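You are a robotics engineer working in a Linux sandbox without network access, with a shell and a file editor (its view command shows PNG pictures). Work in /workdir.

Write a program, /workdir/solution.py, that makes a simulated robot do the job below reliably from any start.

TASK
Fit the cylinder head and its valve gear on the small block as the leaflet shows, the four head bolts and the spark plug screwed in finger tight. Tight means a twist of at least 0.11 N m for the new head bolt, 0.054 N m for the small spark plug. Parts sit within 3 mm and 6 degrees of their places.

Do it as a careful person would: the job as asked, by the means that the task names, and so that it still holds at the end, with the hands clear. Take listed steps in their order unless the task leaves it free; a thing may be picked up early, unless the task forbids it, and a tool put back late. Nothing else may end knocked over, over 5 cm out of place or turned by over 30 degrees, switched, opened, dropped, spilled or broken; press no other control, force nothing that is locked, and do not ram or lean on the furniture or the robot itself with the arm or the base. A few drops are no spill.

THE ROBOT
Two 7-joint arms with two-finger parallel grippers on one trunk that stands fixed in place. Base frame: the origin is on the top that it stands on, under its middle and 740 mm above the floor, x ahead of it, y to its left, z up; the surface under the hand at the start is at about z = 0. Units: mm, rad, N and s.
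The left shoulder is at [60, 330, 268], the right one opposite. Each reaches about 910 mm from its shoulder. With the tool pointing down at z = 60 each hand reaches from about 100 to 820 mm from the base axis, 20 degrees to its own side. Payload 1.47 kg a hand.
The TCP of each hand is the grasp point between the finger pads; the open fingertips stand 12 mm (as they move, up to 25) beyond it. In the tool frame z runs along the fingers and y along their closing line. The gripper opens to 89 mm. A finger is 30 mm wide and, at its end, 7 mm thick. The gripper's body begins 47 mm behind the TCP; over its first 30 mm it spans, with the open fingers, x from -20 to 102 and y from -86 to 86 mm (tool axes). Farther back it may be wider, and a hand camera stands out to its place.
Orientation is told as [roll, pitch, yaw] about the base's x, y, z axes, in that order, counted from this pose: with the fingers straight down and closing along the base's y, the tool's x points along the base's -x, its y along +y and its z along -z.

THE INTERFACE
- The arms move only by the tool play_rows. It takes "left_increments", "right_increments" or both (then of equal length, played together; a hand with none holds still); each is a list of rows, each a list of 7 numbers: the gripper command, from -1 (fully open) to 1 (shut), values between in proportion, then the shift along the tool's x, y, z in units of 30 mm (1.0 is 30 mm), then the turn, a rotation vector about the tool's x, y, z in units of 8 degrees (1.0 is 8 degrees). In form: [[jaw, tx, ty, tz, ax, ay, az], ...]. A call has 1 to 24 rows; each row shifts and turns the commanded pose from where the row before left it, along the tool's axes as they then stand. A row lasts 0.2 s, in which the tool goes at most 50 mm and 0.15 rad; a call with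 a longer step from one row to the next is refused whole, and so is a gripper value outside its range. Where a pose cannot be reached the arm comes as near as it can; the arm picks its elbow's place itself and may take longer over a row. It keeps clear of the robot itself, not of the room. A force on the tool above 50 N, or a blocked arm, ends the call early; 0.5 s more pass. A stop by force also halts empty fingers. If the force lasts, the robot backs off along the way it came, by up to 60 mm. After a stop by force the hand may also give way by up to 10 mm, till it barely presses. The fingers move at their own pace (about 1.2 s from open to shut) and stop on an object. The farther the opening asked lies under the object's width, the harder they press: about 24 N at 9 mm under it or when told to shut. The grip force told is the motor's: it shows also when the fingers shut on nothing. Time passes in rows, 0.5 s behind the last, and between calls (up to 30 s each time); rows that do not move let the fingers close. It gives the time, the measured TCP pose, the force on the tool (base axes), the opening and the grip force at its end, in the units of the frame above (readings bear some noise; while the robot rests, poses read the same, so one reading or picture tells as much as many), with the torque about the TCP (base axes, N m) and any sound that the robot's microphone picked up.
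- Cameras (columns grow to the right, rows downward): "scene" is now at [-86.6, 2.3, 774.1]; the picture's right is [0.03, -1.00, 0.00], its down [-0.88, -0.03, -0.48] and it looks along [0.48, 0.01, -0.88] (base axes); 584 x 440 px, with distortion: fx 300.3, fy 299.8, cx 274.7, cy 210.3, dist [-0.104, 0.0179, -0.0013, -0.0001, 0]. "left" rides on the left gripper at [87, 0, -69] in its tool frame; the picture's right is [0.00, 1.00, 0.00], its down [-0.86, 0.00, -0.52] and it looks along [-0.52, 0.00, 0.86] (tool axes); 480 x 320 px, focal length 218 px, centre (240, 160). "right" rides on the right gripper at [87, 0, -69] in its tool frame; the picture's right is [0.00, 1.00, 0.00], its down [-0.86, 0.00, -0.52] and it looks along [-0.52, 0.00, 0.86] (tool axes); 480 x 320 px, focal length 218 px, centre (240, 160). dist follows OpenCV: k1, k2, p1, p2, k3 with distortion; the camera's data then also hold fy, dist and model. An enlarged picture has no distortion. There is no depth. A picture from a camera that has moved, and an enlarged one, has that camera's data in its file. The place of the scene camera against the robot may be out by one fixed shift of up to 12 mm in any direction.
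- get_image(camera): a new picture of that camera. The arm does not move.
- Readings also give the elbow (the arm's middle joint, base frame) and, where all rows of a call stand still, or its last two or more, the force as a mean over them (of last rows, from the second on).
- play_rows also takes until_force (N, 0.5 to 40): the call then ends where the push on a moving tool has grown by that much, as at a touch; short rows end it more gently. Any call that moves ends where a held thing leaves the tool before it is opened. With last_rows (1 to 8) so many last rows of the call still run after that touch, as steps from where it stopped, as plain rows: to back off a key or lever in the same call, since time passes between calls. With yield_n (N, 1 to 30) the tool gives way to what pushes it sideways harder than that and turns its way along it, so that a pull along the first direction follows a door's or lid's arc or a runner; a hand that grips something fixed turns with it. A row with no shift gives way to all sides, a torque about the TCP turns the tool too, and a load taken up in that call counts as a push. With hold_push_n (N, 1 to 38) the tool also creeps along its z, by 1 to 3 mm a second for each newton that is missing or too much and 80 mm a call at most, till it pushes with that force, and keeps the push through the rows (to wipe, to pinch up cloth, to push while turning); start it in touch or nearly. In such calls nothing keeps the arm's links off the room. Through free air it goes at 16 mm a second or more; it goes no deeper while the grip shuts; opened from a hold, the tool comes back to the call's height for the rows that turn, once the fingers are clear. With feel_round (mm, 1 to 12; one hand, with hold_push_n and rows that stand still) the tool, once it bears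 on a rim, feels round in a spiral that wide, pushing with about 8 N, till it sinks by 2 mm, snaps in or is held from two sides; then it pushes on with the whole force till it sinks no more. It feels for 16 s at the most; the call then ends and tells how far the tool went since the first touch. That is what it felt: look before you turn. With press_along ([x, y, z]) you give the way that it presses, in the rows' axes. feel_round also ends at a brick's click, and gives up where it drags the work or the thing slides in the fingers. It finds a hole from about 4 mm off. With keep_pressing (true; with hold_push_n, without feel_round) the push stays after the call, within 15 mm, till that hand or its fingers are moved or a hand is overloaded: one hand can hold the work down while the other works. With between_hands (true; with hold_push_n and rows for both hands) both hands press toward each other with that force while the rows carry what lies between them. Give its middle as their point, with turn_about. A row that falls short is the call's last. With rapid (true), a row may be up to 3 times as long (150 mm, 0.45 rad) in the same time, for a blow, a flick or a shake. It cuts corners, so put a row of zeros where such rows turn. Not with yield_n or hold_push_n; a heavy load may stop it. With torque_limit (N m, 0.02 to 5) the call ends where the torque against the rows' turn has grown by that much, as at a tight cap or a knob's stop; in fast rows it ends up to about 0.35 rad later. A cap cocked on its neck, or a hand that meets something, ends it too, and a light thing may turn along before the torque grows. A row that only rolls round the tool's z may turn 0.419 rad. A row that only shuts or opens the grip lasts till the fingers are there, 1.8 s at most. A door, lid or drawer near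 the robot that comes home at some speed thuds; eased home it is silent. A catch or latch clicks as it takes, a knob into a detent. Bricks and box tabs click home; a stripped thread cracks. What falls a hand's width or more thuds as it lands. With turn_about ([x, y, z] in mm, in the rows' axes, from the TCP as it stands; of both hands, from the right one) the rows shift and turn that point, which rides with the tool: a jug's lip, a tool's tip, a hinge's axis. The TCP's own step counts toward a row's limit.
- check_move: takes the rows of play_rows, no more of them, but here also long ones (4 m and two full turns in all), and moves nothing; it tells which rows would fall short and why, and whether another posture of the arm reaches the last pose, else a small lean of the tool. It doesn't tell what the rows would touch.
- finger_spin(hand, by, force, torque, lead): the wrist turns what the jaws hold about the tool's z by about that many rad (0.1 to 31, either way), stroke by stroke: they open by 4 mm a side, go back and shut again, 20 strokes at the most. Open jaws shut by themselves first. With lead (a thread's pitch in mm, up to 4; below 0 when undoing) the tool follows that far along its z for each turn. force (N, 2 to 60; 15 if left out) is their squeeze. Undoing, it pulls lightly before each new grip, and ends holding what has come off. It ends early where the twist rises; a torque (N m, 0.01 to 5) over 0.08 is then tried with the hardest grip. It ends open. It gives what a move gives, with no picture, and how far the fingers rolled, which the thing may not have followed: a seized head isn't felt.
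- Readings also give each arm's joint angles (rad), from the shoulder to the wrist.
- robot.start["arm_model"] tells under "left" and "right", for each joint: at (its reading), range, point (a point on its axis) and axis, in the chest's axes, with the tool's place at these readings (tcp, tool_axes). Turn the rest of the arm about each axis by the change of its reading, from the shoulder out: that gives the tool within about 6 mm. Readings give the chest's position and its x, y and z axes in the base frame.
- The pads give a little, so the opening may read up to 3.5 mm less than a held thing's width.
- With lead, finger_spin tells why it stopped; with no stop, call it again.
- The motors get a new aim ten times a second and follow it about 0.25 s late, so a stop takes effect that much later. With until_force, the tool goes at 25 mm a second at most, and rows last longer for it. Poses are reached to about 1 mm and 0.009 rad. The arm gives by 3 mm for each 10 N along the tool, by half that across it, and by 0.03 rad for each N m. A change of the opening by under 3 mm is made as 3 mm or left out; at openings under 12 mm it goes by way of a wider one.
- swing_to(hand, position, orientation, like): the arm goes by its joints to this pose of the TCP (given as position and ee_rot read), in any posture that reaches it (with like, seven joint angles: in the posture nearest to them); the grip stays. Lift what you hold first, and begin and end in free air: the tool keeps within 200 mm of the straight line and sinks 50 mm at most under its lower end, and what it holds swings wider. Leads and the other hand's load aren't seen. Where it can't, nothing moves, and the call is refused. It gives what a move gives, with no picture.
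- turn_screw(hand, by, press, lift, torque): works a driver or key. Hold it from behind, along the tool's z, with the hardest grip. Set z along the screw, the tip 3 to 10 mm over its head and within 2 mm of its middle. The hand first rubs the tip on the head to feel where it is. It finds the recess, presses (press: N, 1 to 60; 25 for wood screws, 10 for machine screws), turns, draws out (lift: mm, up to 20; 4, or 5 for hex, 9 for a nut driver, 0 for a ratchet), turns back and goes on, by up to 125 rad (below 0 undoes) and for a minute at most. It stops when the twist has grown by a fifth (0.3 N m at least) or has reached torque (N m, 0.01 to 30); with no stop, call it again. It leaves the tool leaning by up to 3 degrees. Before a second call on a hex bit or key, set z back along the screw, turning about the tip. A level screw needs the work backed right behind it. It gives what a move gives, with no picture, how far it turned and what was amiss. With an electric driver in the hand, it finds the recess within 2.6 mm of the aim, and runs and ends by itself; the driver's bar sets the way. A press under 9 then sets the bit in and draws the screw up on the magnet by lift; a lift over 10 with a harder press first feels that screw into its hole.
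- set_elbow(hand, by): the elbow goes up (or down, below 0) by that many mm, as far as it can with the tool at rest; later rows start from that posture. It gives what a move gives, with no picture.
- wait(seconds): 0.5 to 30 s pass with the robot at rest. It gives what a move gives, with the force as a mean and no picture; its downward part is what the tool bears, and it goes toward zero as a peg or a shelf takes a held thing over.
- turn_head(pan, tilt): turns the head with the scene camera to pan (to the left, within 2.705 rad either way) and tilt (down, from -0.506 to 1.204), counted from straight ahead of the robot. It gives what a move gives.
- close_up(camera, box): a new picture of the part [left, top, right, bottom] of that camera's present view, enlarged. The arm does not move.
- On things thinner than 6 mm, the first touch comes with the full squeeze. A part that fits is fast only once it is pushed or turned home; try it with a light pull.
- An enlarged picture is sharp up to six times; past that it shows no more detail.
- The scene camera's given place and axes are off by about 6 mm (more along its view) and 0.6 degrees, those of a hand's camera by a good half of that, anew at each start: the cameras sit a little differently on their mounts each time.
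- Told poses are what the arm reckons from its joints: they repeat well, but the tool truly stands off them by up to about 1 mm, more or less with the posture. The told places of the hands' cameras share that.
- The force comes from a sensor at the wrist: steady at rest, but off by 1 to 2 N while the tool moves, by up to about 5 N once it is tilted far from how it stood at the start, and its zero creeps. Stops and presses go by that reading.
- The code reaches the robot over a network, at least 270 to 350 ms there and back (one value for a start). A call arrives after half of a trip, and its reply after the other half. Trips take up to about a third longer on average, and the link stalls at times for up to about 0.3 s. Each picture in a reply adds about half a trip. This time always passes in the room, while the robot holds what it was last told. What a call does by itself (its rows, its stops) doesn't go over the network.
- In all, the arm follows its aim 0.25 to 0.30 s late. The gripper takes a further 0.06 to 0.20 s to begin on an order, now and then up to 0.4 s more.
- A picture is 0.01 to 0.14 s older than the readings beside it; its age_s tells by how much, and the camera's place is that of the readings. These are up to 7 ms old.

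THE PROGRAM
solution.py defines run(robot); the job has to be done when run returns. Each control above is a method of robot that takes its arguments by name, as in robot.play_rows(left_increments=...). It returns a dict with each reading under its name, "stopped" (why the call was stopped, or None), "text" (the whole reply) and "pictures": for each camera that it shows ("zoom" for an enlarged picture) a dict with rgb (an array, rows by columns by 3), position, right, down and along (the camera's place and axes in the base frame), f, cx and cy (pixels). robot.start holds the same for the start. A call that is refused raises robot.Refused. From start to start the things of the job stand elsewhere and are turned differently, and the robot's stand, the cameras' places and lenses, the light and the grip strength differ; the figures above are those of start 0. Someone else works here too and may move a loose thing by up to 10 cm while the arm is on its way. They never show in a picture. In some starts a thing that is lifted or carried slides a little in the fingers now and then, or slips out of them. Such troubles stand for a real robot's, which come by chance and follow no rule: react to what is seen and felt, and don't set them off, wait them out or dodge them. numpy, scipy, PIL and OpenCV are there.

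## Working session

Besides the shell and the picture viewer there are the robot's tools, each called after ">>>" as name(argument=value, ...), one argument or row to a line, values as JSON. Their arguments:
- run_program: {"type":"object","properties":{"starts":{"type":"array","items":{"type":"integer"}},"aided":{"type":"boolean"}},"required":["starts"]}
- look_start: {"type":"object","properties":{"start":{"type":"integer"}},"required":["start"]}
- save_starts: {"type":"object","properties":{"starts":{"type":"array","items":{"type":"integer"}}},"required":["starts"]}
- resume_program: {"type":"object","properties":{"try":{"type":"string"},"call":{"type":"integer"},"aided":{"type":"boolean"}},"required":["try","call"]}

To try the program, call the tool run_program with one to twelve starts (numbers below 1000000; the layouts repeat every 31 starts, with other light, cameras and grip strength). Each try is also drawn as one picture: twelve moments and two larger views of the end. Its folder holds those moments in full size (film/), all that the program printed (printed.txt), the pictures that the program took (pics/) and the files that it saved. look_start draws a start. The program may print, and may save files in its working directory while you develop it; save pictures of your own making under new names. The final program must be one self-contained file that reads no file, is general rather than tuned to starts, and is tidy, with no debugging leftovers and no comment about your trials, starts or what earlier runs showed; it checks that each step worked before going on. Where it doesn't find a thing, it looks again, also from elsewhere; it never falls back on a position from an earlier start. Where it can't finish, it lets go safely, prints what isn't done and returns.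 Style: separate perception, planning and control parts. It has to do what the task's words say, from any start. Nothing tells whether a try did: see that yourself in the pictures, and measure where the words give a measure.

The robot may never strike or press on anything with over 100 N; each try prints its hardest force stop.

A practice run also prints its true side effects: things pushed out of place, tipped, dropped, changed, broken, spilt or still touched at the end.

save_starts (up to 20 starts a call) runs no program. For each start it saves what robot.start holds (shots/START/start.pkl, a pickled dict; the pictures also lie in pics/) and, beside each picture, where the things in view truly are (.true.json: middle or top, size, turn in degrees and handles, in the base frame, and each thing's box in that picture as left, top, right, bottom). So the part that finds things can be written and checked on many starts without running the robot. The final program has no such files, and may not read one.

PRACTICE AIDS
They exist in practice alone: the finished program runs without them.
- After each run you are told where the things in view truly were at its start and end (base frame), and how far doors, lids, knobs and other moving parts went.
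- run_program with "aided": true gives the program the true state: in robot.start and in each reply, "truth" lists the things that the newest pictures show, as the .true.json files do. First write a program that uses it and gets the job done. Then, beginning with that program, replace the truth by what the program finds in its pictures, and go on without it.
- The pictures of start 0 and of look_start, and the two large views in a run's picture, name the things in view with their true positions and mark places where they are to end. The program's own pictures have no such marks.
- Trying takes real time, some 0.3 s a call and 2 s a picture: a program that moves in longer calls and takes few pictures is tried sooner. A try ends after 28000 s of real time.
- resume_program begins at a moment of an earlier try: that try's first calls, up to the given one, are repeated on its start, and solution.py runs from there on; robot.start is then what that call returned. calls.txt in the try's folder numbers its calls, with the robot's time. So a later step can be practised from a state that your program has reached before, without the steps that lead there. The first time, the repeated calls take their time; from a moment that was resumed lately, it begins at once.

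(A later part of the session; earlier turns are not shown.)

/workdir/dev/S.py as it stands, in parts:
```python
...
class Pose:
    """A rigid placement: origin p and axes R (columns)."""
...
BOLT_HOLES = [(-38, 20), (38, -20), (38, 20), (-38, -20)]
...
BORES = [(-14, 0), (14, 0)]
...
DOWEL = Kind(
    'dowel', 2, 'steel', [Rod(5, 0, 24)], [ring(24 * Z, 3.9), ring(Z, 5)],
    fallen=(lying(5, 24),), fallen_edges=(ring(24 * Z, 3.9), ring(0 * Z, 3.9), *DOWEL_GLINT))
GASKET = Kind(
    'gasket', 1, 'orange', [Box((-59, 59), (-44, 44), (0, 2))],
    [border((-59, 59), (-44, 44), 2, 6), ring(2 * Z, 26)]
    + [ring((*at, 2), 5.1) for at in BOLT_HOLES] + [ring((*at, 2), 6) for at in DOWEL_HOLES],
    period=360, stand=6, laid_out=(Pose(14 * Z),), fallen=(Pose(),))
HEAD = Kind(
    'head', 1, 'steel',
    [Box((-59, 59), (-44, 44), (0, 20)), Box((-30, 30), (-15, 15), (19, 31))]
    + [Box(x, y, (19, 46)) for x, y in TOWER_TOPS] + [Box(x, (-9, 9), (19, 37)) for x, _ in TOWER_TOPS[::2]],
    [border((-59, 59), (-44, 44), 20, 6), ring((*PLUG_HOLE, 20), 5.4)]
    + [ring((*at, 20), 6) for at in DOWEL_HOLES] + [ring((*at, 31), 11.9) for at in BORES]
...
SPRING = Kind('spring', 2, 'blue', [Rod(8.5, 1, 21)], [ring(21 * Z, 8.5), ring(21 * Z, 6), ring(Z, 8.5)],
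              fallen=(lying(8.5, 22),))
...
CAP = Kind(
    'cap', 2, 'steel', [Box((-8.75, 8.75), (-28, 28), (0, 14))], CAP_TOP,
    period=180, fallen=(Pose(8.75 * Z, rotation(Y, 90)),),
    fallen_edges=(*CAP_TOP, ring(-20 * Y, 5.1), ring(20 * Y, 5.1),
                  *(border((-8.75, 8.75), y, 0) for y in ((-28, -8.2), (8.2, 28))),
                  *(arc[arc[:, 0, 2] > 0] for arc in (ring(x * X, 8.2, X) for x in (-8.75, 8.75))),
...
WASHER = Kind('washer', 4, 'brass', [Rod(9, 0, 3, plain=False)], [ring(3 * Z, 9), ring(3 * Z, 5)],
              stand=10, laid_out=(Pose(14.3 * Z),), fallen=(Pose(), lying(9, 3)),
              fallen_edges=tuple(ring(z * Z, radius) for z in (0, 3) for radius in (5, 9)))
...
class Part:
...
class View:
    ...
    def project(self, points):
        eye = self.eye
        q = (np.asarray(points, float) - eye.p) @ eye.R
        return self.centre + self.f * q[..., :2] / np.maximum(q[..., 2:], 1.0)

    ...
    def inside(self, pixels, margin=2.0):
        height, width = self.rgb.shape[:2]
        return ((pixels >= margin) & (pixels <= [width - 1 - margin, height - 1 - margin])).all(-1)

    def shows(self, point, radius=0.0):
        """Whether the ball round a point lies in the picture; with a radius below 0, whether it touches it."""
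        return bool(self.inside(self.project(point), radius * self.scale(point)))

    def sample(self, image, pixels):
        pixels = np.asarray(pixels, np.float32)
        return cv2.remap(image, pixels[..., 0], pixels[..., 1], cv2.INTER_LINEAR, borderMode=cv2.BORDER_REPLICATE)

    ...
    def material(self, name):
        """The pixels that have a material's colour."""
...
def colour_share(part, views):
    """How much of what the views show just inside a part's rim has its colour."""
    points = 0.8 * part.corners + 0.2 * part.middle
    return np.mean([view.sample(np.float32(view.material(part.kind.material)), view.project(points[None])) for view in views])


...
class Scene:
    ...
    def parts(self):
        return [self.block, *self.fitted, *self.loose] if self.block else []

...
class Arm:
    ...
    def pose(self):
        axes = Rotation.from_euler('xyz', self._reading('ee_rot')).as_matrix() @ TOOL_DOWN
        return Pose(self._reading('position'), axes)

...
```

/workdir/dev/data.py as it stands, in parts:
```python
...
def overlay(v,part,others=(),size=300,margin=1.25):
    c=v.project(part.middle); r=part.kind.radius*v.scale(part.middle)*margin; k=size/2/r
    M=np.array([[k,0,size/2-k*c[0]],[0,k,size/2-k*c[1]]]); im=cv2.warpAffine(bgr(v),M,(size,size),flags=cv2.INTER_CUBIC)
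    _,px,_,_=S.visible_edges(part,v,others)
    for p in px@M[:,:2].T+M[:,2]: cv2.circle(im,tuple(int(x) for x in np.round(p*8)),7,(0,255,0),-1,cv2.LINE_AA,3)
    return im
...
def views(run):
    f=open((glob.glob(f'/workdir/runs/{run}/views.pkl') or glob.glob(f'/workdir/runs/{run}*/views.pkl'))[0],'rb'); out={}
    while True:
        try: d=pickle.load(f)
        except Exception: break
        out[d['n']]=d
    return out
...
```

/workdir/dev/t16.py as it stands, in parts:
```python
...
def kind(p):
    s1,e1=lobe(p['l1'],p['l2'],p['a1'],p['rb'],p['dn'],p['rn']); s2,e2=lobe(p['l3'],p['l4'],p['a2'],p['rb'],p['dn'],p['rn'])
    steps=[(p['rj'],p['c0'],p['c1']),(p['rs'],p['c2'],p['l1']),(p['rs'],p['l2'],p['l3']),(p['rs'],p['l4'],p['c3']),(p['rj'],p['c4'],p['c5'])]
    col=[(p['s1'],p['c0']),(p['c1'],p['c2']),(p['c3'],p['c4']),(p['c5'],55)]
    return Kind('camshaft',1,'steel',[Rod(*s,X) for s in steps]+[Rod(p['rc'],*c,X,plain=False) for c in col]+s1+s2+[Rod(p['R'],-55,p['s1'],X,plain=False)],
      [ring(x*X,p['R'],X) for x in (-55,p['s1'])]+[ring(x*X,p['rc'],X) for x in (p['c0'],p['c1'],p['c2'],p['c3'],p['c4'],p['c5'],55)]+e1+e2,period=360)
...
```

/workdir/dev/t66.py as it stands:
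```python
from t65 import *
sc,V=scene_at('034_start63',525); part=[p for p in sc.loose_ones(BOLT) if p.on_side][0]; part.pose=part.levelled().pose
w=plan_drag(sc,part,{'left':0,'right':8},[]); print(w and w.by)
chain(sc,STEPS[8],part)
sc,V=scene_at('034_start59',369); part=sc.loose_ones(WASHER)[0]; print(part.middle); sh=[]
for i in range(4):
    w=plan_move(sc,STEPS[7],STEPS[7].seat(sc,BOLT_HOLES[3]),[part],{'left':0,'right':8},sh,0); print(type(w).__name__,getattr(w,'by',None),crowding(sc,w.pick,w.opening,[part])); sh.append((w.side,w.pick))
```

```bash
cd /workdir/dev; cat x_log.py; cat data.py; python3 -c "
from t55 import *
V=views('034_start73')
for n in range(196,214): print(n,V[n]['who'] if n in V else None)
"
```

```text
import pickle as _pk, time as _tm, traceback as _tb, signal as _sg, os as _os, sys as _sys
_T0=_tm.time(); _out=open('log.txt','w'); _bin=open('views.pkl','wb'); _J=[None]; _N=[0,0]; _LIMIT=70*60
np.set_printoptions(precision=2,suppress=True,linewidth=200)
_NAMES={'head':'cylinder head','gasket':'head gasket','camshaft':'short camshaft','cap':'camshaft cap','bolt':'head bolt','plug':'spark plug','washer':'head washer','tappet':'tappet','spring':'valve spring','dowel':'head dowel'}
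class _Abort(BaseException): pass
def _alarm(*a): raise _Abort('watchdog')
def _arm_alarm(t):
    try: _sg.signal(_sg.SIGALRM,_alarm); _sg.alarm(t)
    except ValueError: pass
def _rd(): return _J[0].hands.arms['left'].readings
def _say(s): print(f"{_N[0]:4d} {_rd()['clock']:5.0f} {_tm.time()-_T0:4.0f} {s}",file=_out,flush=True)
def _dp(p): return (p.kind.name,p.pose.p.copy(),p.pose.R.copy())
def _true(p):
    tr=[t for t in _rd().get('truth',[]) if _NAMES.get(p.kind.name,'?') in t['name']]
    if not tr: return ''
    t=min(tr,key=lambda t:np.linalg.norm(t['centre']-p.middle)); d=t['centre']-p.middle
    return f" true{d.round(1)} t{t['tilt']}" if np.linalg.norm(d)<25 else ' true?'
def _wrap(cls,name,after):
    f=getattr(cls,name)
    def g(self,*a,**k):
        r=f(self,*a,**k); after(self,r,*a,**k); return r
    setattr(cls,name,g)
_call0=Arm._call
def _call(self,control,**k):
    if _tm.time()-_T0>_LIMIT: raise _Abort('time limit')
    _arm_alarm(900); r=_call0(self,control,**k); _arm_alarm(500); _N[0]+=1
    t=r['text']; extra=[l for l in t.split('\n') if any(w in l for w in ('sound','out of reach','fall short','felt','first touch','rolled'))]
    if r.get('stopped') or extra: _say(f"   {control} {self.side[0]} {[x for x in k if 'incre' not in x and x not in('hand','by','torque','lead')]} at{self.pose.p.round()} STOP={r.get('stopped')} | {' / '.join(extra)[:260]}")
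    return r
Arm._call=_call
def _pics(self,views,*a,**k):
    J=_J[0]; who=[]; f=_sys._getframe(2)
    while f and len(who)<6: who.append(f.f_code.co_name); f=f.f_back
    who=[w for w in who if w not in('g','pictures_of','<genexpr>','<listcomp>')]
    for v in views:
        _N[1]+=1
        _pk.dump(dict(n=_N[1],call=_N[0],who=who,side=self.side,jpg=cv2.imencode('.jpg',v.rgb,[cv2.IMWRITE_JPEG_QUALITY,96,cv2.IMWRITE_JPEG_SAMPLING_FACTOR,cv2.IMWRITE_JPEG_SAMPLING_FACTOR_444])[1],
            f=v.f,centre=v.centre,told=v.told.__dict__,mount=v.camera.mount.__dict__,wood=v.camera.wood,hand=v.hand.pose.__dict__,width=round(self.width),
            parts=[_dp(p) for p in J.scene.parts],held=J.hands.held and _dp(J.hands.held),truth=_rd().get('truth',[])),_bin)
    _bin.flush()
_wrap(Arm,'pictures',_pics)
def _held(h,what):
    if h.held:
        p=h.held.moved(h.arm.pose); h.arm.pictures_of(p.corners,6)
        _say(f"  {what} #{_N[1]} {p.kind.name} {p.middle.round(1)} w{h.arm.width:.1f} F{np.array(h.arm._reading('force')).round(1)}{_true(p)}")
_rise0=Arm.rise
def _rise(self,by,**k):
    h=_J[0].hands; lifting=_sys._getframe(1).f_code.co_name=='take'
    if lifting: _held(h,'gripped')
    r=_rise0(self,by,**k)
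    if lifting: _held(h,'lifted')
    return r
Arm.rise=_rise
_wrap(Hands,'travel',lambda h,r,goal:_held(h,'entry'))
_wrap(Hands,'lower',lambda h,r,goal,push:_say(f"  lowered left={r:.1f} aside{(h.arm.pose.p-goal.p)[:2].round(1)}"))
_wrap(Hands,'swivel',lambda h,r,goal:_held(h,'swivelled'))
_wrap(Hands,'screw_in',lambda h,r,t:_say(f"  screwed {r}"))
_wrap(Eyes,'get_bearings',lambda e,r:_say(f"bearings {[(s,p.p.round(1),round(p.yaw,1)) for s,p in e.hands.blocks.items()]} missing {[(k.name,e.scene.missing(k)) for k in LOOSE_KINDS if e.scene.missing(k)]}"))
_wrap(Eyes,'survey',lambda e,r,wanted=None:_say(f"SURVEY missing {[(k.name,e.scene.missing(k)) for k in LOOSE_KINDS if e.scene.missing(k)]}"))
_wrap(Eyes,'seek',lambda e,r,kind,near:_say(f"SEEK {kind.name} {near.round()} {r} {[p.middle.round() for p in e.scene.loose_ones(kind)]}"))
_wrap(Eyes,'examine',lambda e,r,way:_say(f"  examined #{_N[1]} {way.part.kind.name} {way.part.middle.round(1)}{_true(way.part)}"+(f" roll{roll_of(way.part.pose):.1f}" if way.part.kind is CAMSHAFT else '')))
_wrap(Eyes,'study_fallen',lambda e,r,part,v:_say(f"  studied #{_N[1]} {r} {part.middle.round(1)} tilt{part.pose.tilt:.0f}{_true(part)}"))
_wrap(Eyes,'notice_height',lambda e,r,part,v:r and _say(f"  HIGH #{_N[1]} {part.middle.round(1)}{_true(part)}"))
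_wrap(Eyes,'confirm',lambda e,r,part,v:_say(f"  confirmed #{_N[1]} {part.middle.round(1)}{_true(part)}"))
_wrap(Eyes,'look_over',lambda e,r,part:r or _say(f"  NOT SEEN #{_N[1]} {part.kind.name}{_true(part)}"))
def _prep(j,r,step,place,*a):
    w=r[0]
    if isinstance(w,Drag): return _say(f"DRAG {step.kind.name} {w.side} from{w.part.middle.round()} by{w.by.round()} tilt{w.pick.tilt:.0f}")
    _say(f"way {step.kind.name} {w.side} lean{w.lean} hold{holds_of(w.part).index(w.hold)} tw{wrist_twist(w.side,w.pick):.0f} open{w.opening} g{w.grasp.p.round()} crowd{crowding(j.scene,w.pick,w.opening,[w.part]):.0f}"+(f" SPOT{w.spot.p}" if w.spot else f" seat tilt{w.place(step,step.seat(j.scene,place)).tilt:.0f}"))
_wrap(Job,'prepare',_prep)
def _rev(j,r,step,place,part,meant):
    off=step.seat(j.scene,place).inverse()@part.pose
    _say(f"  placed #{_N[1]} {part.kind.name} off{off.p.round(1)} roll{roll_of(off):.1f}{_true(part)} {'ok' if part in j.scene.fitted else 'AGAIN'}")
_wrap(Job,'review',_rev)
_wrap(Setback,'__init__',lambda s,r,what,tool=None:_say(f"SETBACK {what}"))
_watch0=Eyes.watch_load
def _watch(e,hold):
    a=e.hands.held.pose; _watch0(e,hold); b=e.hands.held.pose
    if np.linalg.norm(a.p-b.p)+np.linalg.norm(a.turn_to(b))>0.01: _say(f"  SLID #{_N[1]} {(b.p-a.p).round(1)} {a.turn_to(b).round(1)}{_true(e.hands.held.moved(e.hands.arm.pose))}")
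Eyes.watch_load=_watch
Defeat.__init__=lambda s,what:(Exception.__init__(s,what),_say(f"DEFEAT {what}"))[0]
_wrap(Job,'__init__',lambda j,r,robot:_J.__setitem__(0,j))
_run=run
def run(robot):
    try: _run(robot); _say('END '+str(_J[0].undone()))
    except BaseException: print(_tb.format_exc()[-900:]); _say('CRASH '+_tb.format_exc()[-1500:])
    _arm_alarm(0)
import sys,pickle,glob,os,importlib.util,time,numpy as np,cv2
sys.path.insert(0,'/workdir/dev')
from mont import mont
def build(tail=None,out='/workdir/dev/S.py'):
    src=''.join(open(f).read() for f in sorted(glob.glob('/workdir/src/*.py')))
    if tail: src+=open(tail).read()
    open(out,'w').write(src)
if __name__=='__main__':
    build(sys.argv[1] if len(sys.argv)>1 else None,'/workdir/solution.py'); sys.exit()
build()
import S
np.set_printoptions(precision=2,suppress=True,linewidth=160)
def mkviews(d,cams):
    out=[]; H,W=d['rgb'].shape[:2]; R=d['told']['R']
    for r in range(0,H,320):
        for c in range(0,W,480):
            v=S.View(dict(rgb=np.ascontiguousarray(d['rgb'][r:r+320,c:c+480]),f=d['f'],cx=d['centre'][0]+.5-c,cy=d['centre'][1]+.5-r,position=d['told']['p'],right=R[:,0],down=R[:,1],along=R[:,2]),cams[d['side']],S.Part(S.fingers(89),S.Pose(**d['tool'])))
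            v.side=d['side']; out.append(v)
    return out
def load(start):
    f=sorted(glob.glob(f'/workdir/runs/01[89]_start{start}/data.pkl'))[-1]; d=pickle.load(open(f,'rb'))
    cams={s:S.Camera() for s in ('left','right')}
    for k in ('views','cal'): d[k]=[v for x in d[k] for v in mkviews(x,cams)]
    for s in cams: cams[s].wood=S.bench_hue([v for v in d['views'] if v.side==s])
    d['cams']=cams; d['dir']=os.path.dirname(f); return d
def bgr(v): return np.ascontiguousarray(v.rgb[:,:,::-1])
def overlay(v,part,others=(),size=300,margin=1.25):
    c=v.project(part.middle); r=part.kind.radius*v.scale(part.middle)*margin; k=size/2/r
    M=np.array([[k,0,size/2-k*c[0]],[0,k,size/2-k*c[1]]]); im=cv2.warpAffine(bgr(v),M,(size,size),flags=cv2.INTER_CUBIC)
    _,px,_,_=S.visible_edges(part,v,others)
    for p in px@M[:,:2].T+M[:,2]: cv2.circle(im,tuple(int(x) for x in np.round(p*8)),7,(0,255,0),-1,cv2.LINE_AA,3)
    return im
TR={0:(335,-20),1:(335,-20),2:(335,180),3:(335,30),4:(285,-70),5:(235,230),6:(285,130),7:(285,230),8:(335,-20),9:(285,130),10:(335,-220),11:(335,-120)}
NAMES={'head':'cylinder head','gasket':'head gasket','camshaft':'short camshaft','cap':'camshaft cap','bolt':'head bolt','plug':'spark plug','washer':'head washer','tappet':'tappet','spring':'valve spring','dowel':'head dowel'}
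def calibrated(s):
    d=load(s); b=S.Part(S.BLOCK,S.Pose.level([*TR[s],0],-90))
    for side,cam in d['cams'].items():
        vs=[v for v in d['cal'] if v.side==side][:6]+[v for v in d['views'] if v.side==side and v.shows(b.pose([0,0,80]),10)]
        r=S.calibrate(cam,vs,b)
        if r is None: print('nocal',s,side); cam.mount=S.Pose()
    d['block']=b; return d
KINDS={k.name:k for k in (S.BLOCK,*S.LOOSE_KINDS)}
def mkpart(t): return S.Part(KINDS[t[0]],S.Pose(t[1],t[2]))
def mkv(d):
    R=d['told']['R']; return S.View(dict(rgb=d['rgb'],f=d['f'],cx=d['centre'][0]+.5,cy=d['centre'][1]+.5,position=d['told']['p'],right=R[:,0],down=R[:,1],along=R[:,2]),S.Camera(S.Pose(**d['mount']),d['wood']),S.Part(S.fingers(d['width']),S.Pose(**d['hand'])))
def log(run):
    L=pickle.load(open(glob.glob(f'/workdir/runs/{run}*/log.pkl')[0],'rb'))
    for r in L:
        if 'views' in r: r['views']=[mkv(v) for v in r['views']]
        if 'part' in r: r['part']=mkpart(r['part']); r['others']=[mkpart(o) for o in r['others']]
    return L
def views(run):
    f=open((glob.glob(f'/workdir/runs/{run}/views.pkl') or glob.glob(f'/workdir/runs/{run}*/views.pkl'))[0],'rb'); out={}
    while True:
        try: d=pickle.load(f)
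        except Exception: break
        out[d['n']]=d
    return out
def vw(d):
    v=mkv(dict(d,rgb=cv2.imdecode(d['jpg'],1))); v.parts=[mkpart(p) for p in d['parts']]; v.held=d['held'] and mkpart(d['held']); v.d=d; return v
196 ['overview', 'seek', 'recover', 'fill']
197 ['overview', 'seek', 'recover', 'fill']
198 ['overview', 'seek', 'recover', 'fill']
199 ['overview', 'seek', 'recover', 'fill']
200 ['overview', 'seek', 'recover', 'fill']
201 ['overview', 'seek', 'recover', 'fill']
202 ['overview', 'seek', 'recover', 'fill']
203 ['overview', 'seek', 'recover', 'fill']
204 ['look_at', 'seek_on_work', 'seek']
205 ['look_at', 'seek_on_work', 'seek']
206 ['look_at', 'seek_on_work', 'seek']
207 ['look_at', 'look_over', 'inspect', 'recover']
208 ['look_over', 'inspect', 'recover', 'fill']
209 ['look_at', 'examine', 'prepare']
210 ['confirm', 'fill', '_fill', 'do']
211 ['_held', '_rise', 'take', 'bring']
212 ['_held', '_rise', 'take', 'bring']
213 ['_held', '<lambda>', '_travel', 'approach']
```

```bash
cd /workdir; cat src/e_control.py
```

```text
# ----------------------------------------------------------------------------------------------
# Control
# ----------------------------------------------------------------------------------------------

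class Setback(Exception):
    """A try at something went wrong; another one may succeed. `tool` is a pose that did not work."""

    def __init__(self, what, tool=None):
        super().__init__(what)
        self.tool = tool


class Defeat(Exception):
    """The job cannot be finished."""


class Arm:
    """Moves one arm to poses in the base frame and takes pictures with its camera."""

    ROW_MM, ROW_DEGREES, ROWS_PER_CALL = 30.0, 8.0, 24

    def __init__(self, robot, side, readings):
        self.robot, self.side, self.readings = robot, side, readings
        self.aim = self.pose
        self.trail = [self.aim]     # the poses that the last move was to go through
        self.jaw = self._jaw_for(self.width)
        self.camera = Camera()

    # Readings

    def _reading(self, name):
        return self.readings[f'{self.side}_{name}']

    @property
    def pose(self):
        axes = Rotation.from_euler('xyz', self._reading('ee_rot')).as_matrix() @ TOOL_DOWN
        return Pose(self._reading('position'), axes)

    @property
    def width(self):
        return self._reading('grip_width')

    @property
    def twist(self):
        """The wrist's turn from the middle of its range."""
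        last_joint = np.degrees(self._reading('joint angles')[6]) * SIDE_SIGN[self.side]
        twist = wrist_twist(self.side, self.pose)
        return twist + 360 * round((last_joint - twist) / 360)

    # Rows

    @staticmethod
    def _jaw_for(width):
        return float(np.clip(1 - 2 * width / FULL_OPENING, -1, 1))

    def _rows(self, goals, step, turn):
        """Rows through the goals, rounded as the robot rounds them, each with the pose it ends at."""
        rows, at = [], self.aim
        for goal in goals:
            start, spin = at, at.turn_to(goal)
            count = int(np.ceil(max(np.linalg.norm(goal.p - start.p) / step, np.linalg.norm(spin) / turn, 1)))
            for share in np.arange(1, count + 1) / count:
                wanted = Pose(start.p + share * (goal.p - start.p), rotation(spin, share) @ start.R)
                shift = (at.R.T @ (wanted.p - at.p)).round(1)
                angles = (at.R.T @ at.turn_to(wanted)).round(1)
                at = at @ Pose(shift, rotation(angles, 1))
                row = [self.jaw, *(shift / self.ROW_MM), *(angles / self.ROW_DEGREES)]
                rows.append(([float(value) for value in row], at))
        return rows

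    def _call(self, control, **arguments):
        try:
            reply = getattr(self.robot, control)(**arguments)
        except self.robot.Refused as refusal:
            raise Setback(f'{control} was refused: {refusal}') from refusal
        self.readings.update(reply)
        return reply

    def _play(self, rows, **options):
        return self._call('play_rows', **{f'{self.side}_increments': rows}, **options)

    def _still(self, count, **options):
        return self._play([[self.jaw] + [0.0] * 6] * count, **options)

    def _anchor(self):
        """Keeps the reckoned aim within the arm's known play of the measured pose."""
        pose = self.pose
        spin = np.clip(pose.turn_to(self.aim), -0.25, 0.25)
        self.aim = Pose(pose.p + np.clip(self.aim.p - pose.p, -0.5, 0.5), rotation(spin, 1) @ pose.R)

    # Moves

    def can_reach(self, goals):
        goals = goals or [self.aim]
        for thin in range(1, len(goals) + 1):
            rows = [row for row, _ in self._rows(goals[::-thin][::-1], 600, 120)]
            if len(rows) <= self.ROWS_PER_CALL:
                break
        return 'fall short' not in self._call('check_move', **{f'{self.side}_increments': rows})['text']

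    def move(self, *goals, step=45.0, turn=8.3, **guard):
        """Goes through the goals. Tells whether it got to the last one."""
        rows = self._rows(goals, step, turn)
        self.trail = [self.aim] + [at for _, at in rows]
        for first in range(0, len(rows), self.ROWS_PER_CALL):
            batch = rows[first:first + self.ROWS_PER_CALL]
            reply = self._play([row for row, _ in batch], **guard)
            if reply['stopped'] or 'out of reach' in reply['text']:
                self.aim = self.pose
                return False
            self.aim = batch[-1][1]
        self._anchor()
        return True

    def back_out(self):
        """Goes back some way along a move that did not get through."""
        pose = self.pose
        reached = np.argmin([np.linalg.norm(at.p - pose.p) + np.linalg.norm(at.turn_to(pose)) for at in self.trail])
        self.move(*self.trail[:max(reached, 1)][:-7:-1])

    def settle(self, goal):
        """Goes to a goal nearby in free air and corrects what is left of the error."""
        for _ in range(3):
            if np.abs(goal.p - self.pose.p).max() < 0.55 and np.abs(self.pose.turn_to(goal)).max() < 0.3:
                break
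            self.move(goal)

    def rise(self, by, **options):
        """Goes straight up or, where the robot is in its own way, back along the fingers."""
        return self.move(self.aim.shifted(by * Z), **options) or self.move(self.aim @ Pose(-by * Z), **options)

    def pushing(self, force):
        """The options that keep up a push straight down with this force, and more where a lean blurs its feel."""
        along = {'press_along': (-self.aim.R[2]).round(3).tolist()} if self.aim.tilt > 2 else {}
        return {'hold_push_n': force + self.aim.tilt // 12, **along}

    def press(self, force, seconds, **options):
        """Creeps down until the tool pushes with this force."""
        self._still(int(np.clip(seconds / 0.2, 2, self.ROWS_PER_CALL)), **self.pushing(force), **options)
        self.aim = self.pose

    def grip(self, width):
        self.jaw = self._jaw_for(width)
        self._still(1)

    def spin(self, radians, thread):
        """Screws what stands between the fingers in or, below 0, out. Tells why it stopped, if it did."""
        reply = self._call('finger_spin', hand=self.side, by=radians, torque=thread.torque,
                           lead=float(np.sign(radians) * thread.pitch))
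        self.aim, self.jaw = self.pose, self._jaw_for(self.width)
        return reply['stopped']

    def swing(self, goal):
        """Goes by the joints to an upright goal, into the plain posture with the elbow up."""
        azimuth = float(np.radians(bearing(goal.p - SHOULDER[self.side])))
        self._call('swing_to', hand=self.side, position=goal.p.tolist(), orientation=[0.0, 0.0, float(np.radians(goal.yaw))],
                   like=[-SIDE_SIGN[self.side] * azimuth, -0.4, 0.0, 1.9, 0.0, 1.6, 0.0])
        self.aim = self.pose

    # Pictures

    def pictures(self, left, top, width, tiles=1):
        """Enlarged views that tile a box of the camera's picture."""
        wide = 3 * int(np.ceil(width / tiles / 3))
        high = wide * 2 // 3
        left, top = int(np.clip(left, 0, 480 - tiles * wide)), int(np.clip(top, 0, 320 - tiles * high))
        views = []
        for row, column in np.ndindex(tiles, tiles):
            x, y = left + column * wide, top + row * high
            reply = self._call('close_up', camera=self.side, box=[x, y, x + wide, y + high])
            views.append(View(reply['pictures']['zoom'], self.camera, Part(fingers(round(self.width)), self.pose)))
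        return views

    def overview(self):
        """All that the camera sees beside the fingers."""
        return self.pictures(102, 6, 276, tiles=2)

    def pictures_of(self, points, margin, tiles=1):
        """Enlarged views that take in these points, and so many mm round them."""
        seen = (self.pose @ HAND_CAMERA @ self.camera.mount).inverse()(points)
        depths = np.maximum(seen[:, 2:], 20)
        pixels = (240, 160) + HAND_FOCAL * seen[:, :2] / depths
        room = HAND_FOCAL * margin / depths
        low, high = np.clip([(pixels - room).min(0), (pixels + room).max(0)], 0, (480, 320))
        width = np.clip(max((high - low) * (1, 1.5)), 80 * tiles, 474)
        return self.pictures(*((low + high) / 2 - (width / 2, width / 3)), width, tiles)


class Hands:
    """Takes one arm at a time about the bench while the other is parked, and handles parts with it."""

    HOVER = 30.0

    def __init__(self, robot, scene):
        readings = dict(robot.start)
        self.arms = {side: Arm(robot, side, readings) for side in SIDE_SIGN}
        self.scene = scene
        self.blocks = {}        # the block's pose as each arm reckons it, once its camera is calibrated
        self.arm = None         # the arm that is out
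        self.held = None        # the part in its hand, in the tool's frame
        self.held_width = 0.0

    @property
    def grasp(self):
        """The tool in the held part's frame."""
        return self.held.pose.inverse()

    # Getting about

    def path(self, goal):
        arm = self.arm
        return route(self.scene, arm.side, arm.aim, arm.twist, goal, bulk(arm.width, self.held))

    def visit(self, tools):
        """Goes to the first of these poses that the arm can get to. Tells whether there was one."""
        paths = (self.path(tool) for tool in islice(tools, 10))
        return any(self.arm.can_reach(path) and self.arm.move(*path) for path in paths)

    def travel(self, goal):
        for _ in range(2):
            arrived = self.arm.move(*self.path(goal))
            self.check_hold()
            if arrived:
                return
            self.arm.back_out()
            self.arm.rise(50)
        raise Setback(f'the {self.arm.side} arm did not get through', goal)

    def fold(self, arm):
        """Parks an arm by its joints, from high over the bench."""
        arm.move(Pose((min(arm.aim.p[0], 380), arm.aim.p[1], 400), arm.aim.R))
        if arm.pose.p[2] < 220:
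            raise Defeat(f'the {arm.side} arm is stuck')
        arm.swing(park_pose(arm.side))

    def park(self):
        if self.arm:
            goal = park_pose(self.arm.side)
            if self.arm.move(*self.path(goal)):
                with suppress(Setback):
                    self.arm.swing(goal)
            else:
                self.arm.back_out()
                self.arm.rise(150)
                self.fold(self.arm)
        self.arm = None

    def use(self, side):
        if self.arm is not self.arms[side]:
            self.park()
            self.arm = self.arms[side]
        if side in self.blocks:
            self.scene.see_block_at(self.blocks[side])

    def sides(self):
        """The cost of going on with each arm that is fit for work."""
        return {side: 8 * (self.arms[side] is not self.arm) for side in self.blocks}

    def in_turn(self):
        return sorted(self.arms, key=lambda side: self.arms[side] is not self.arm)

    # Handling

    def hover(self, tool, opening):
        self.arm.grip(opening)
        self.travel(tool.shifted(self.HOVER * Z))

    def reach_down(self, tool):
        """Lowers the open fingers from where they hover, the last bit slowly."""
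        arm = self.arm
        arm.settle(tool.shifted(self.HOVER * Z))
        if arm.move(*(tool.shifted(height * Z) for height in (4, 2.7, 1.6, 0.7, 0)), step=5, until_force=6):
            arm.settle(tool)
        elif arm.pose.p[2] > tool.p[2] + 2:
            arm.rise(self.HOVER, step=12)
            raise Setback('the fingers met something', tool)

    def take(self, way, lift=HOVER):
        """Closes on a part from where the hand hovers, and lifts it."""
        arm, part = self.arm, way.part
        self.reach_down(way.pick)
        arm.grip(0)
        width = arm.width
        if abs(width - way.hold.width) > 3.5:
            self.let_go(way.opening)
            self.scene.lose(part)
            raise Setback(f'the fingers missed the {part.kind.name}', way.pick)
        planned, point = way.grasp.inverse(), way.hold.point
        actual = arm.pose.inverse() @ part.pose
        self.held, self.held_width = Part(part.kind, planned.shifted((actual(point) - planned(point)) * [1, 0, 1])), width
        self.scene.loose.remove(part)
        lifted = arm.rise(lift + depth_in_rack(part), step=12)
        self.check_hold()
        if not lifted:
            raise Setback(f'the {part.kind.name} did not come up', way.pick)

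    def drag(self, way):
        """Sets the shut fingertips on a part from where the hand hovers, and draws it along."""
        arm = self.arm
        arm.settle(way.pick.shifted(self.HOVER * Z))
        arm.move(way.pick.shifted(12 * Z), step=5, until_force=6)
        touching = 0.7 < self.lower(way.pick.shifted(-5 * Z), push=4) < 15
        start = arm.aim
        if touching:
            arm.move(start.shifted(way.by), step=3, **arm.pushing(4))
        way.part.pose = way.part.pose.shifted(way.share * (arm.pose.p - start.p) * [1, 1, 0])
        arm.rise(self.HOVER, step=12)
        if not touching:
            raise Setback(f'the fingers did not find the top of the {way.part.kind.name}', way.pick)

    def check_hold(self):
        if self.held and self.arm.width < self.held_width - 3:
            part, self.held = self.held.moved(self.arm.pose), None
            self.scene.lose(part)
            raise Setback(f'the {part.kind.name} slipped out of the fingers')

    def lower(self, goal, push):
        """Presses down until the tool is at the goal or sinks no more. Gives the mm that it stays above it."""
        arm = self.arm
        for _ in range(5):
            before = arm.pose.p[2] - goal.p[2]
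            arm.press(push, 1.2 + max(0, before) / 14)
            self.check_hold()
            left = arm.pose.p[2] - goal.p[2]
            if left < 0.7 or before - left < 0.4:
                break
        return left

    def swivel(self, goal):
        """Brings the tool to a goal by turning the held part about its own origin."""
        start, end = self.arm.aim @ self.held.pose, goal @ self.held.pose
        spin = start.turn_to(end)
        shares = np.linspace(0, 1, int(np.linalg.norm(spin) / 3) + 2)[1:]
        turned = self.arm.move(*(start.turned(spin, share).shifted(share * (end.p - start.p)) @ self.grasp for share in shares))
        self.check_hold()
        if not turned:
            raise Setback(f'the {self.held.kind.name} could not be turned', goal)
        self.arm.settle(goal)

    def approach(self, goal, entry):
        """Brings the held part to just above where its guides begin, the last bit straight down."""
        above = goal.shifted((entry + 4) * Z)
        self.travel(above.shifted(14 * Z))
        if self.arm.move(above, step=4, until_force=8):
            self.arm.settle(above)

    def insert(self, goal, entry, push, slack):
        """Presses the held part down through its guides, feeling round if it lands beside. Tells whether it went in."""
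        self.approach(goal, entry)
        left = self.lower(goal, push)
        if left > slack and entry > slack:
            self.arm.press(push + 4, 2, feel_round=3)
            left = self.lower(goal, push)
        return left <= slack

    def ease_in(self, goal, entry, push, slack):
        """Dabs the held part down in a widening spiral, and presses only where it gets past the first edge."""
        arm, highest = self.arm, entry - 1.4
        self.approach(goal, entry)
        for count in range(36):
            aim = goal.shifted(0.65 * np.sqrt(count) * heading(137.5 * count))
            arm.settle(Pose((*aim.p[:2], arm.pose.p[2]), aim.R))
            arm.move(aim.shifted((entry - 8) * Z), step=0.7, until_force=2.5)
            self.check_hold()
            left = arm.pose.p[2] - goal.p[2]
            if left < highest - 1.2 and self.lower(aim, push) <= slack:
                return True
            highest = max(highest, left)
            arm.rise(goal.p[2] + highest + 3 - arm.pose.p[2], step=5)
        return False

    def let_go(self, opening):
        self.arm.grip(opening)
        self.held = None
        self.arm.rise(self.HOVER, step=12)

    def release(self):
        self.let_go(self.held_width + 7)

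    def screw_in(self, thread):
        """Turns the screw between the fingers till it stops. Tells whether it is tight and how far the hand sank."""
        start = self.arm.pose.p[2]
        for _ in range(4):
            stopped = self.arm.spin(31, thread)
            if stopped:
                break
        return 'torque asked for' in (stopped or ''), start - self.arm.pose.p[2]
```

```bash
cd /workdir/dev; cat > t64.py <<'E'
from t55 import *
import collections
R=collections.defaultdict(list)
for run in sorted(os.listdir('/workdir/runs')):
    if run[:3] not in ('033','034'): continue
    V=views(run)
    for n,d in V.items():
        if d['who'][0]=='look_over' and V.get(n-1,{}).get('who',[0,0,0])[:2]==['look_at','look_over']:
            v=vw(d); ps=[p for p in v.parts if p.on_block and v.shows(p.middle,5)]
            p=min(ps,key=lambda p:np.linalg.norm(v.project(p.middle)-(240,160)),default=None)
            if p is not None and p.kind in (WASHER,SPRING): R[p.kind.name].append((round(float(colour_share(p,[v])),2),run,n))
        if d['who'][:2]==['look_at','look_over']:
            ps=[q for q in map(mkpart,d['parts']) if q.on_block]
            if ps and ps[-1].kind is GASKET: v=vw(d); R['gasket'].append((round(float(colour_share(ps[-1],[v])),2),run,n))
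for k,r in R.items(): print(k,len(r),sorted(r)[:9])
E
time python3 t64.py; python3 t66.py
```

```text
gasket 24 [(0.25, '034_start62', 126), (0.5, '033_start22', 101), (0.5, '033_start27', 85), (0.5, '033_start30', 97), (0.5, '033_start48', 85), (0.5, '034_start53', 86), (0.75, '033_start21', 85), (0.75, '033_start23', 85), (0.75, '033_start24', 85)]
spring 46 [(0.0, '033_start23', 137), (0.0, '033_start24', 116), (0.0, '034_start62', 171), (0.44, '034_start54', 108), (0.46, '033_start23', 101), (0.53, '033_start28', 108), (0.55, '033_start23', 121), (0.56, '033_start22', 124), (0.56, '034_start62', 142)]
washer 127 [(0.0, '033_start21', 201), (0.0, '033_start21', 215), (0.0, '033_start21', 222), (0.0, '033_start24', 230), (0.0, '033_start24', 251), (0.0, '033_start25', 223), (0.0, '033_start25', 237), (0.0, '033_start26', 237), (0.0, '033_start26', 244)]
[-38.87 -69.92   0.  ]
  way right hold 1 lean 0 crowd 20 (array([139., -17.,   4.]), 86) 1s
  way left hold 0 lean 45 crowd 9 None 0s
[473.66 -66.13   1.5 ]
Transfer None 53.94433139368139
Transfer None 55.185803398233574
Transfer None 55.185803398233574
Transfer None 57.05053954620699
real	0m2.594s
user	0m2.686s
sys	0m0.109s
```

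```bash
cd /workdir/dev; cat > t64.py <<'E'
from t55 import *
import collections
R=collections.defaultdict(list)
for run in sorted(os.listdir('/workdir/runs')):
    if run[:3] not in ('033','034'): continue
    V=views(run)
    for n,d in V.items():
        if d['who'][0]=='look_over' and V.get(n-1,{}).get('who',[0,0,0])[:2]==['look_at','look_over']:
            v=vw(d); p=[p for p in v.parts if p.on_block][-1]
            if p.kind in (WASHER,SPRING): R[p.kind.name].append((round(float(colour_share(p,[v])),2),run,n))
        if d['who'][:2]==['look_at','look_over']:
            ps=[q for q in map(mkpart,d['parts']) if q.on_block]
            if ps and ps[-1].kind is GASKET: v=vw(d); R['gasket'].append((round(float(colour_share(ps[-1],[v])),2),run,n))
for k,r in R.items(): print(k,len(r),sorted(r)[:9])
E
time python3 t64.py; grep -n "def material" -A28 ../src/c1_view.py; grep -n "def colours" -A14 ../src/c1_view.py
```

```text
gasket 24 [(0.25, '034_start62', 126), (0.5, '033_start22', 101), (0.5, '033_start27', 85), (0.5, '033_start30', 97), (0.5, '033_start48', 85), (0.5, '034_start53', 86), (0.75, '033_start21', 85), (0.75, '033_start23', 85), (0.75, '033_start24', 85)]
spring 43 [(0.44, '034_start54', 108), (0.46, '033_start23', 101), (0.53, '033_start28', 108), (0.55, '033_start23', 121), (0.56, '033_start22', 124), (0.56, '034_start62', 142), (0.57, '034_start73', 101), (0.57, '034_start78', 115), (0.58, '033_start26', 101)]
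washer 72 [(0.0, '033_start27', 194), (0.0, '034_start66', 342), (0.0, '034_start73', 208), (0.31, '034_start59', 340), (0.36, '033_start24', 216), (0.42, '034_start75', 719), (0.48, '034_start73', 215), (0.53, '034_start78', 323), (0.54, '034_start72', 296)]
58:    def material(self, name):
59-        """The pixels that have a material's colour."""
60-        if name not in self._fields:
61-            light, hue = self.colours()
62-            warm, purple = cv2.split(hue - self.camera.wood.astype(np.float32))
63-            bench = (np.hypot(warm / 0.17, purple / 0.03) < 1) & (light > 3.4)
64-            rack = (warm > -0.08) & (warm < 0.45) & (purple > 0.025)
65-            plate = (warm < -0.48) & (light > 3)
66-            self._fields.update(
67-                {'any': np.ones_like(bench), 'not bare': ~(bench | plate)}, ground=bench | rack | plate, plate=plate,
68-                steel=(warm < -0.15) & (warm > -0.56) & (purple > 0),
69-                blue=(warm < -0.7) & (purple > 0.09),
70-                orange=warm > 0.25,
71-                brass=(purple < -0.06) & (warm > -0.25) & (light > 4.5))
72-        return self._fields[name]
73-
74-    def edge_field(self, blur):
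75-        """Per pixel the doubled direction of the colour's slope, of length near 1 on a clear edge."""
76-        blur = max(1.0, round(2 * blur) / 2)
77-        if blur not in self._fields:
78-            image = self.smooth(blur)
79-            gx, gy = cv2.Sobel(image, -1, 1, 0, scale=blur / 8), cv2.Sobel(image, -1, 0, 1, scale=blur / 8)
80-            xx, yy, xy = (gx * gx).sum(2), (gy * gy).sum(2), (gx * gy).sum(2)
81-            weight = xx + yy + (0.035 * (image.mean(2) + 25)) ** 2
82-            self._fields[blur] = cv2.merge([(xx - yy) / weight, 2 * xy / weight]).astype(np.float16)
83-        return self._fields[blur].astype(np.float32)
84-
85-
86-def bench_hue(views):
53:    def colours(self):
54-        """Logarithmic brightness, and the hue as red against blue and as red and blue against green."""
55-        red, green, blue = cv2.split(np.log(self.smooth(1.2) + 6))
56-        return (red + green + blue) / 3, cv2.merge([red - blue, (red + blue) / 2 - green])
57-
58-    def material(self, name):
59-        """The pixels that have a material's colour."""
60-        if name not in self._fields:
61-            light, hue = self.colours()
62-            warm, purple = cv2.split(hue - self.camera.wood.astype(np.float32))
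63-            bench = (np.hypot(warm / 0.17, purple / 0.03) < 1) & (light > 3.4)
64-            rack = (warm > -0.08) & (warm < 0.45) & (purple > 0.025)
65-            plate = (warm < -0.48) & (light > 3)
66-            self._fields.update(
67-                {'any': np.ones_like(bench), 'not bare': ~(bench | plate)}, ground=bench | rack | plate, plate=plate,
real	0m2.665s
user	0m2.693s
sys	0m0.150s
```

```bash
cd /workdir/dev; cat > t67.py <<'E'
from t55 import *
ims=[]
for run,n in (('033_start27',194),('034_start66',342),('034_start73',208),('034_start59',340),('033_start24',216),('034_start75',719)):
    V=views(run); v=vw(V[n]); p=[p for p in v.parts if p.on_block][-1]; ims.append(overlay(v,p,size=300,margin=2.2)); print(run,n,V[n]['who'])
v=vw(views('034_start62')[126]); ims.append(cv2.resize(bgr(v),(450,300))); ims.append(np.zeros((300,450,3),np.uint8))
cv2.imwrite('/workdir/pics/m.png',np.vstack([np.hstack(ims[:3]),np.hstack(ims[3:6]),np.hstack(ims[6:])]))
E
python3 t67.py; grep -n -B3 -A3 "#194 \|#195 " ../runs/033_start27/log.txt; grep -n -B3 -A4 "#342 \|#343 " ../runs/034_start66/log.txt
```

```text
033_start27 194 ['look_over', 'inspect', 'seat', 'fill']
034_start66 342 ['look_over', 'inspect', 'seat', 'fill']
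034_start73 208 ['look_over', 'inspect', 'recover', 'fill']
034_start59 340 ['look_over', 'inspect', 'seat', 'fill']
033_start24 216 ['look_over', 'inspect', 'seat', 'fill']
034_start75 719 ['look_over', 'inspect', 'seat', 'fill']
126- 594   871  858   lifted #191 washer [387.3 -27.2  44.7] w18.0 F[-0.1 -0.1  0.2]
127- 597   880  864   entry #192 washer [316.9 218.4 162.4] w18.0 F[0.  0.1 0.4]
128- 602   888  875   lowered left=-0.1 aside[ 0.9 -0.2]
129: 608   893  898   placed #194 washer off[1.1 0.8 0. ] roll0.0 ok
130: 612   900  900   examined #195 bolt [492.  -54.6  48.5]
131- 614   900  900 way bolt left lean0 hold0 tw-10 open26 g[  0.   0. 102.] crowd0 seat tilt0
132- 617   904  902   confirmed #196 [492.  -54.6  48.5]
133- 622   911  904   gripped #197 bolt [491.6 -54.7  48.5] w13.9 F[ 0.  -0.4  0.4]
215-1005  1820 2399   lifted #339 washer [ 334.4 -198.    28.2] w18.0 F[-0.1 -0.3 -0.1] true[ 0.6  0.  -0.2] t180
216-1008  1832 2405   entry #340 washer [265.2 -32.  162.9] w18.0 F[-0.3 -0.3 -0.2] true[-0.2 -0.   0.1] t180
217-1010  1837 2415   lowered left=-0.6 aside[0.6 0.2]
218:1016  1841 2434   placed #342 washer off[-0.4  1.2  0. ] roll0.0 true[ 0.1 -0.8 -0.5] t180 ok
219:1020  1848 2436   examined #343 bolt [ 449.7 -222.6   48.5] true[ 0.3 -0.4  0.5] t0
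220-1022  1848 2437 way bolt left lean0 hold0 tw2 open26 g[ -3.   2. 102.] crowd0 seat tilt0
221-1025  1852 2438   confirmed #344 [ 449.7 -222.6   48.5] true[ 0.3 -0.4  0.5] t0
222-1029  1859 2441   gripped #345 bolt [ 449.6 -222.8   48.5] w13.9 F[-0.4 -0.4 -0.2] true[ 0.4 -0.2  0.5] t0
223-1031  1862 2443   lifted #346 bolt [ 449.1 -222.3  114.8] w13.9 F[-0.2 -0.4 -0.7] true[0.9 0.3 0.2] t0
```

View /workdir/pics/m.png

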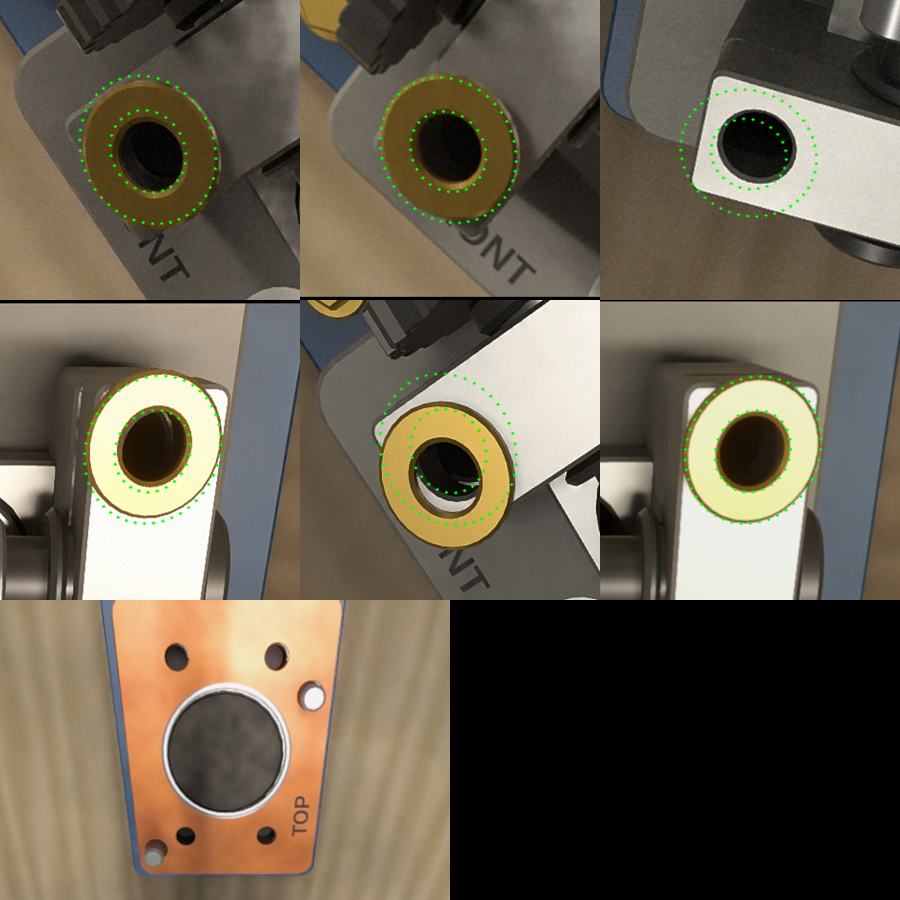

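```bash
cd /workdir/dev; cat > t64.py <<'E'
from t55 import *
import collections
R=collections.defaultdict(list)
def sh(p,v,m):
    points = 0.8 * p.corners + 0.2 * p.middle
    return float(np.mean(v.sample(np.float32(v.material(m)), v.project(points[None]))))
def rec(key,p,v,run,n): R[key].append((round(sh(p,v,'steel')+sh(p,v,'plate')-sh(p,v,p.kind.material),2),round(sh(p,v,p.kind.material),2),run[2:].replace('_start','.'),n))
for run in sorted(os.listdir('/workdir/runs')):
    if run[:3] not in ('032','033','034'): continue
    V=views(run)
    for n,d in V.items():
        if d['who'][0]=='look_over' and V.get(n-1,{}).get('who',[0,0,0])[:2]==['look_at','look_over']:
            v=vw(d); p=[p for p in v.parts if p.on_block][-1]
            if p.kind in (WASHER,SPRING): rec(p.kind.name,p,v,run,n)
        if d['who'][:2]==['look_at','look_over']:
            ps=[q for q in map(mkpart,d['parts']) if q.on_block]
            if not ps: continue
            v=vw(d)
            if ps[-1].kind is GASKET: rec('gasket',ps[-1],v,run,n)
            hd=[q for q in ps if q.kind is HEAD]
            if ps[-1].kind is HEAD:
                for b in BORES: rec('no spring',Part(SPRING,hd[0].pose@Pose((*b,12))),v,run,n)
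            if ps[-1].kind is CAP and sum(q.kind is CAP for q in ps)==2:
                for b in BOLT_HOLES: rec('no washer',Part(WASHER,hd[0].pose@Pose((*b,60))),v,run,n)
            if ps[-1].kind is DOWEL:
                p=Part(GASKET,v.parts[0].pose@Pose((0,0,80)))
                if v.inside(v.project(p.corners)).all(): rec('no gasket',p,v,run,n)
for k,r in R.items(): print(k,len(r),sorted(r,reverse=not k.startswith('no'))[:7])
E
time python3 t64.py
```

```text
gasket 37 [(1.0, 0.0, '2.18', 1443), (0.0, 0.25, '4.62', 126), (0.0, 0.25, '2.39', 107), (0.0, 0.25, '2.38', 89), (0.0, 0.25, '2.36', 190), (-0.11, 0.36, '2.46', 97), (-0.25, 0.5, '4.53', 86)]
no spring 68 [(0.44, 0.0, '2.36', 199), (0.46, 0.0, '4.70', 142), (0.72, 0.0, '4.70', 142), (0.73, 0.0, '2.36', 199), (0.78, 0.0, '4.54', 94), (0.79, 0.0, '3.26', 94), (0.8, 0.0, '2.46', 106)]
spring 58 [(0.56, 0.44, '4.54', 108), (0.51, 0.49, '2.33', 1382), (0.48, 0.53, '3.28', 108), (0.44, 0.56, '3.22', 124), (0.43, 0.57, '4.73', 101), (0.39, 0.63, '3.41', 115), (0.39, 0.61, '4.63', 101)]
no washer 88 [(0.92, 0.0, '4.75', 685), (0.95, 0.0, '2.39', 281), (0.95, 0.0, '3.25', 180), (0.95, 0.0, '4.75', 685), (0.96, 0.0, '4.59', 206), (0.97, 0.0, '2.39', 281), (0.97, 0.0, '4.59', 206)]
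washer 87 [(1.0, 0.0, '4.73', 208), (1.0, 0.0, '2.46', 288), (0.12, 0.36, '3.24', 216), (0.0, 0.0, '4.66', 342), (0.0, 0.0, '3.27', 194), (-0.22, 0.23, '2.39', 303), (-0.26, 0.26, '2.36', 392)]
real	0m5.583s
user	0m5.138s
sys	0m0.620s
```

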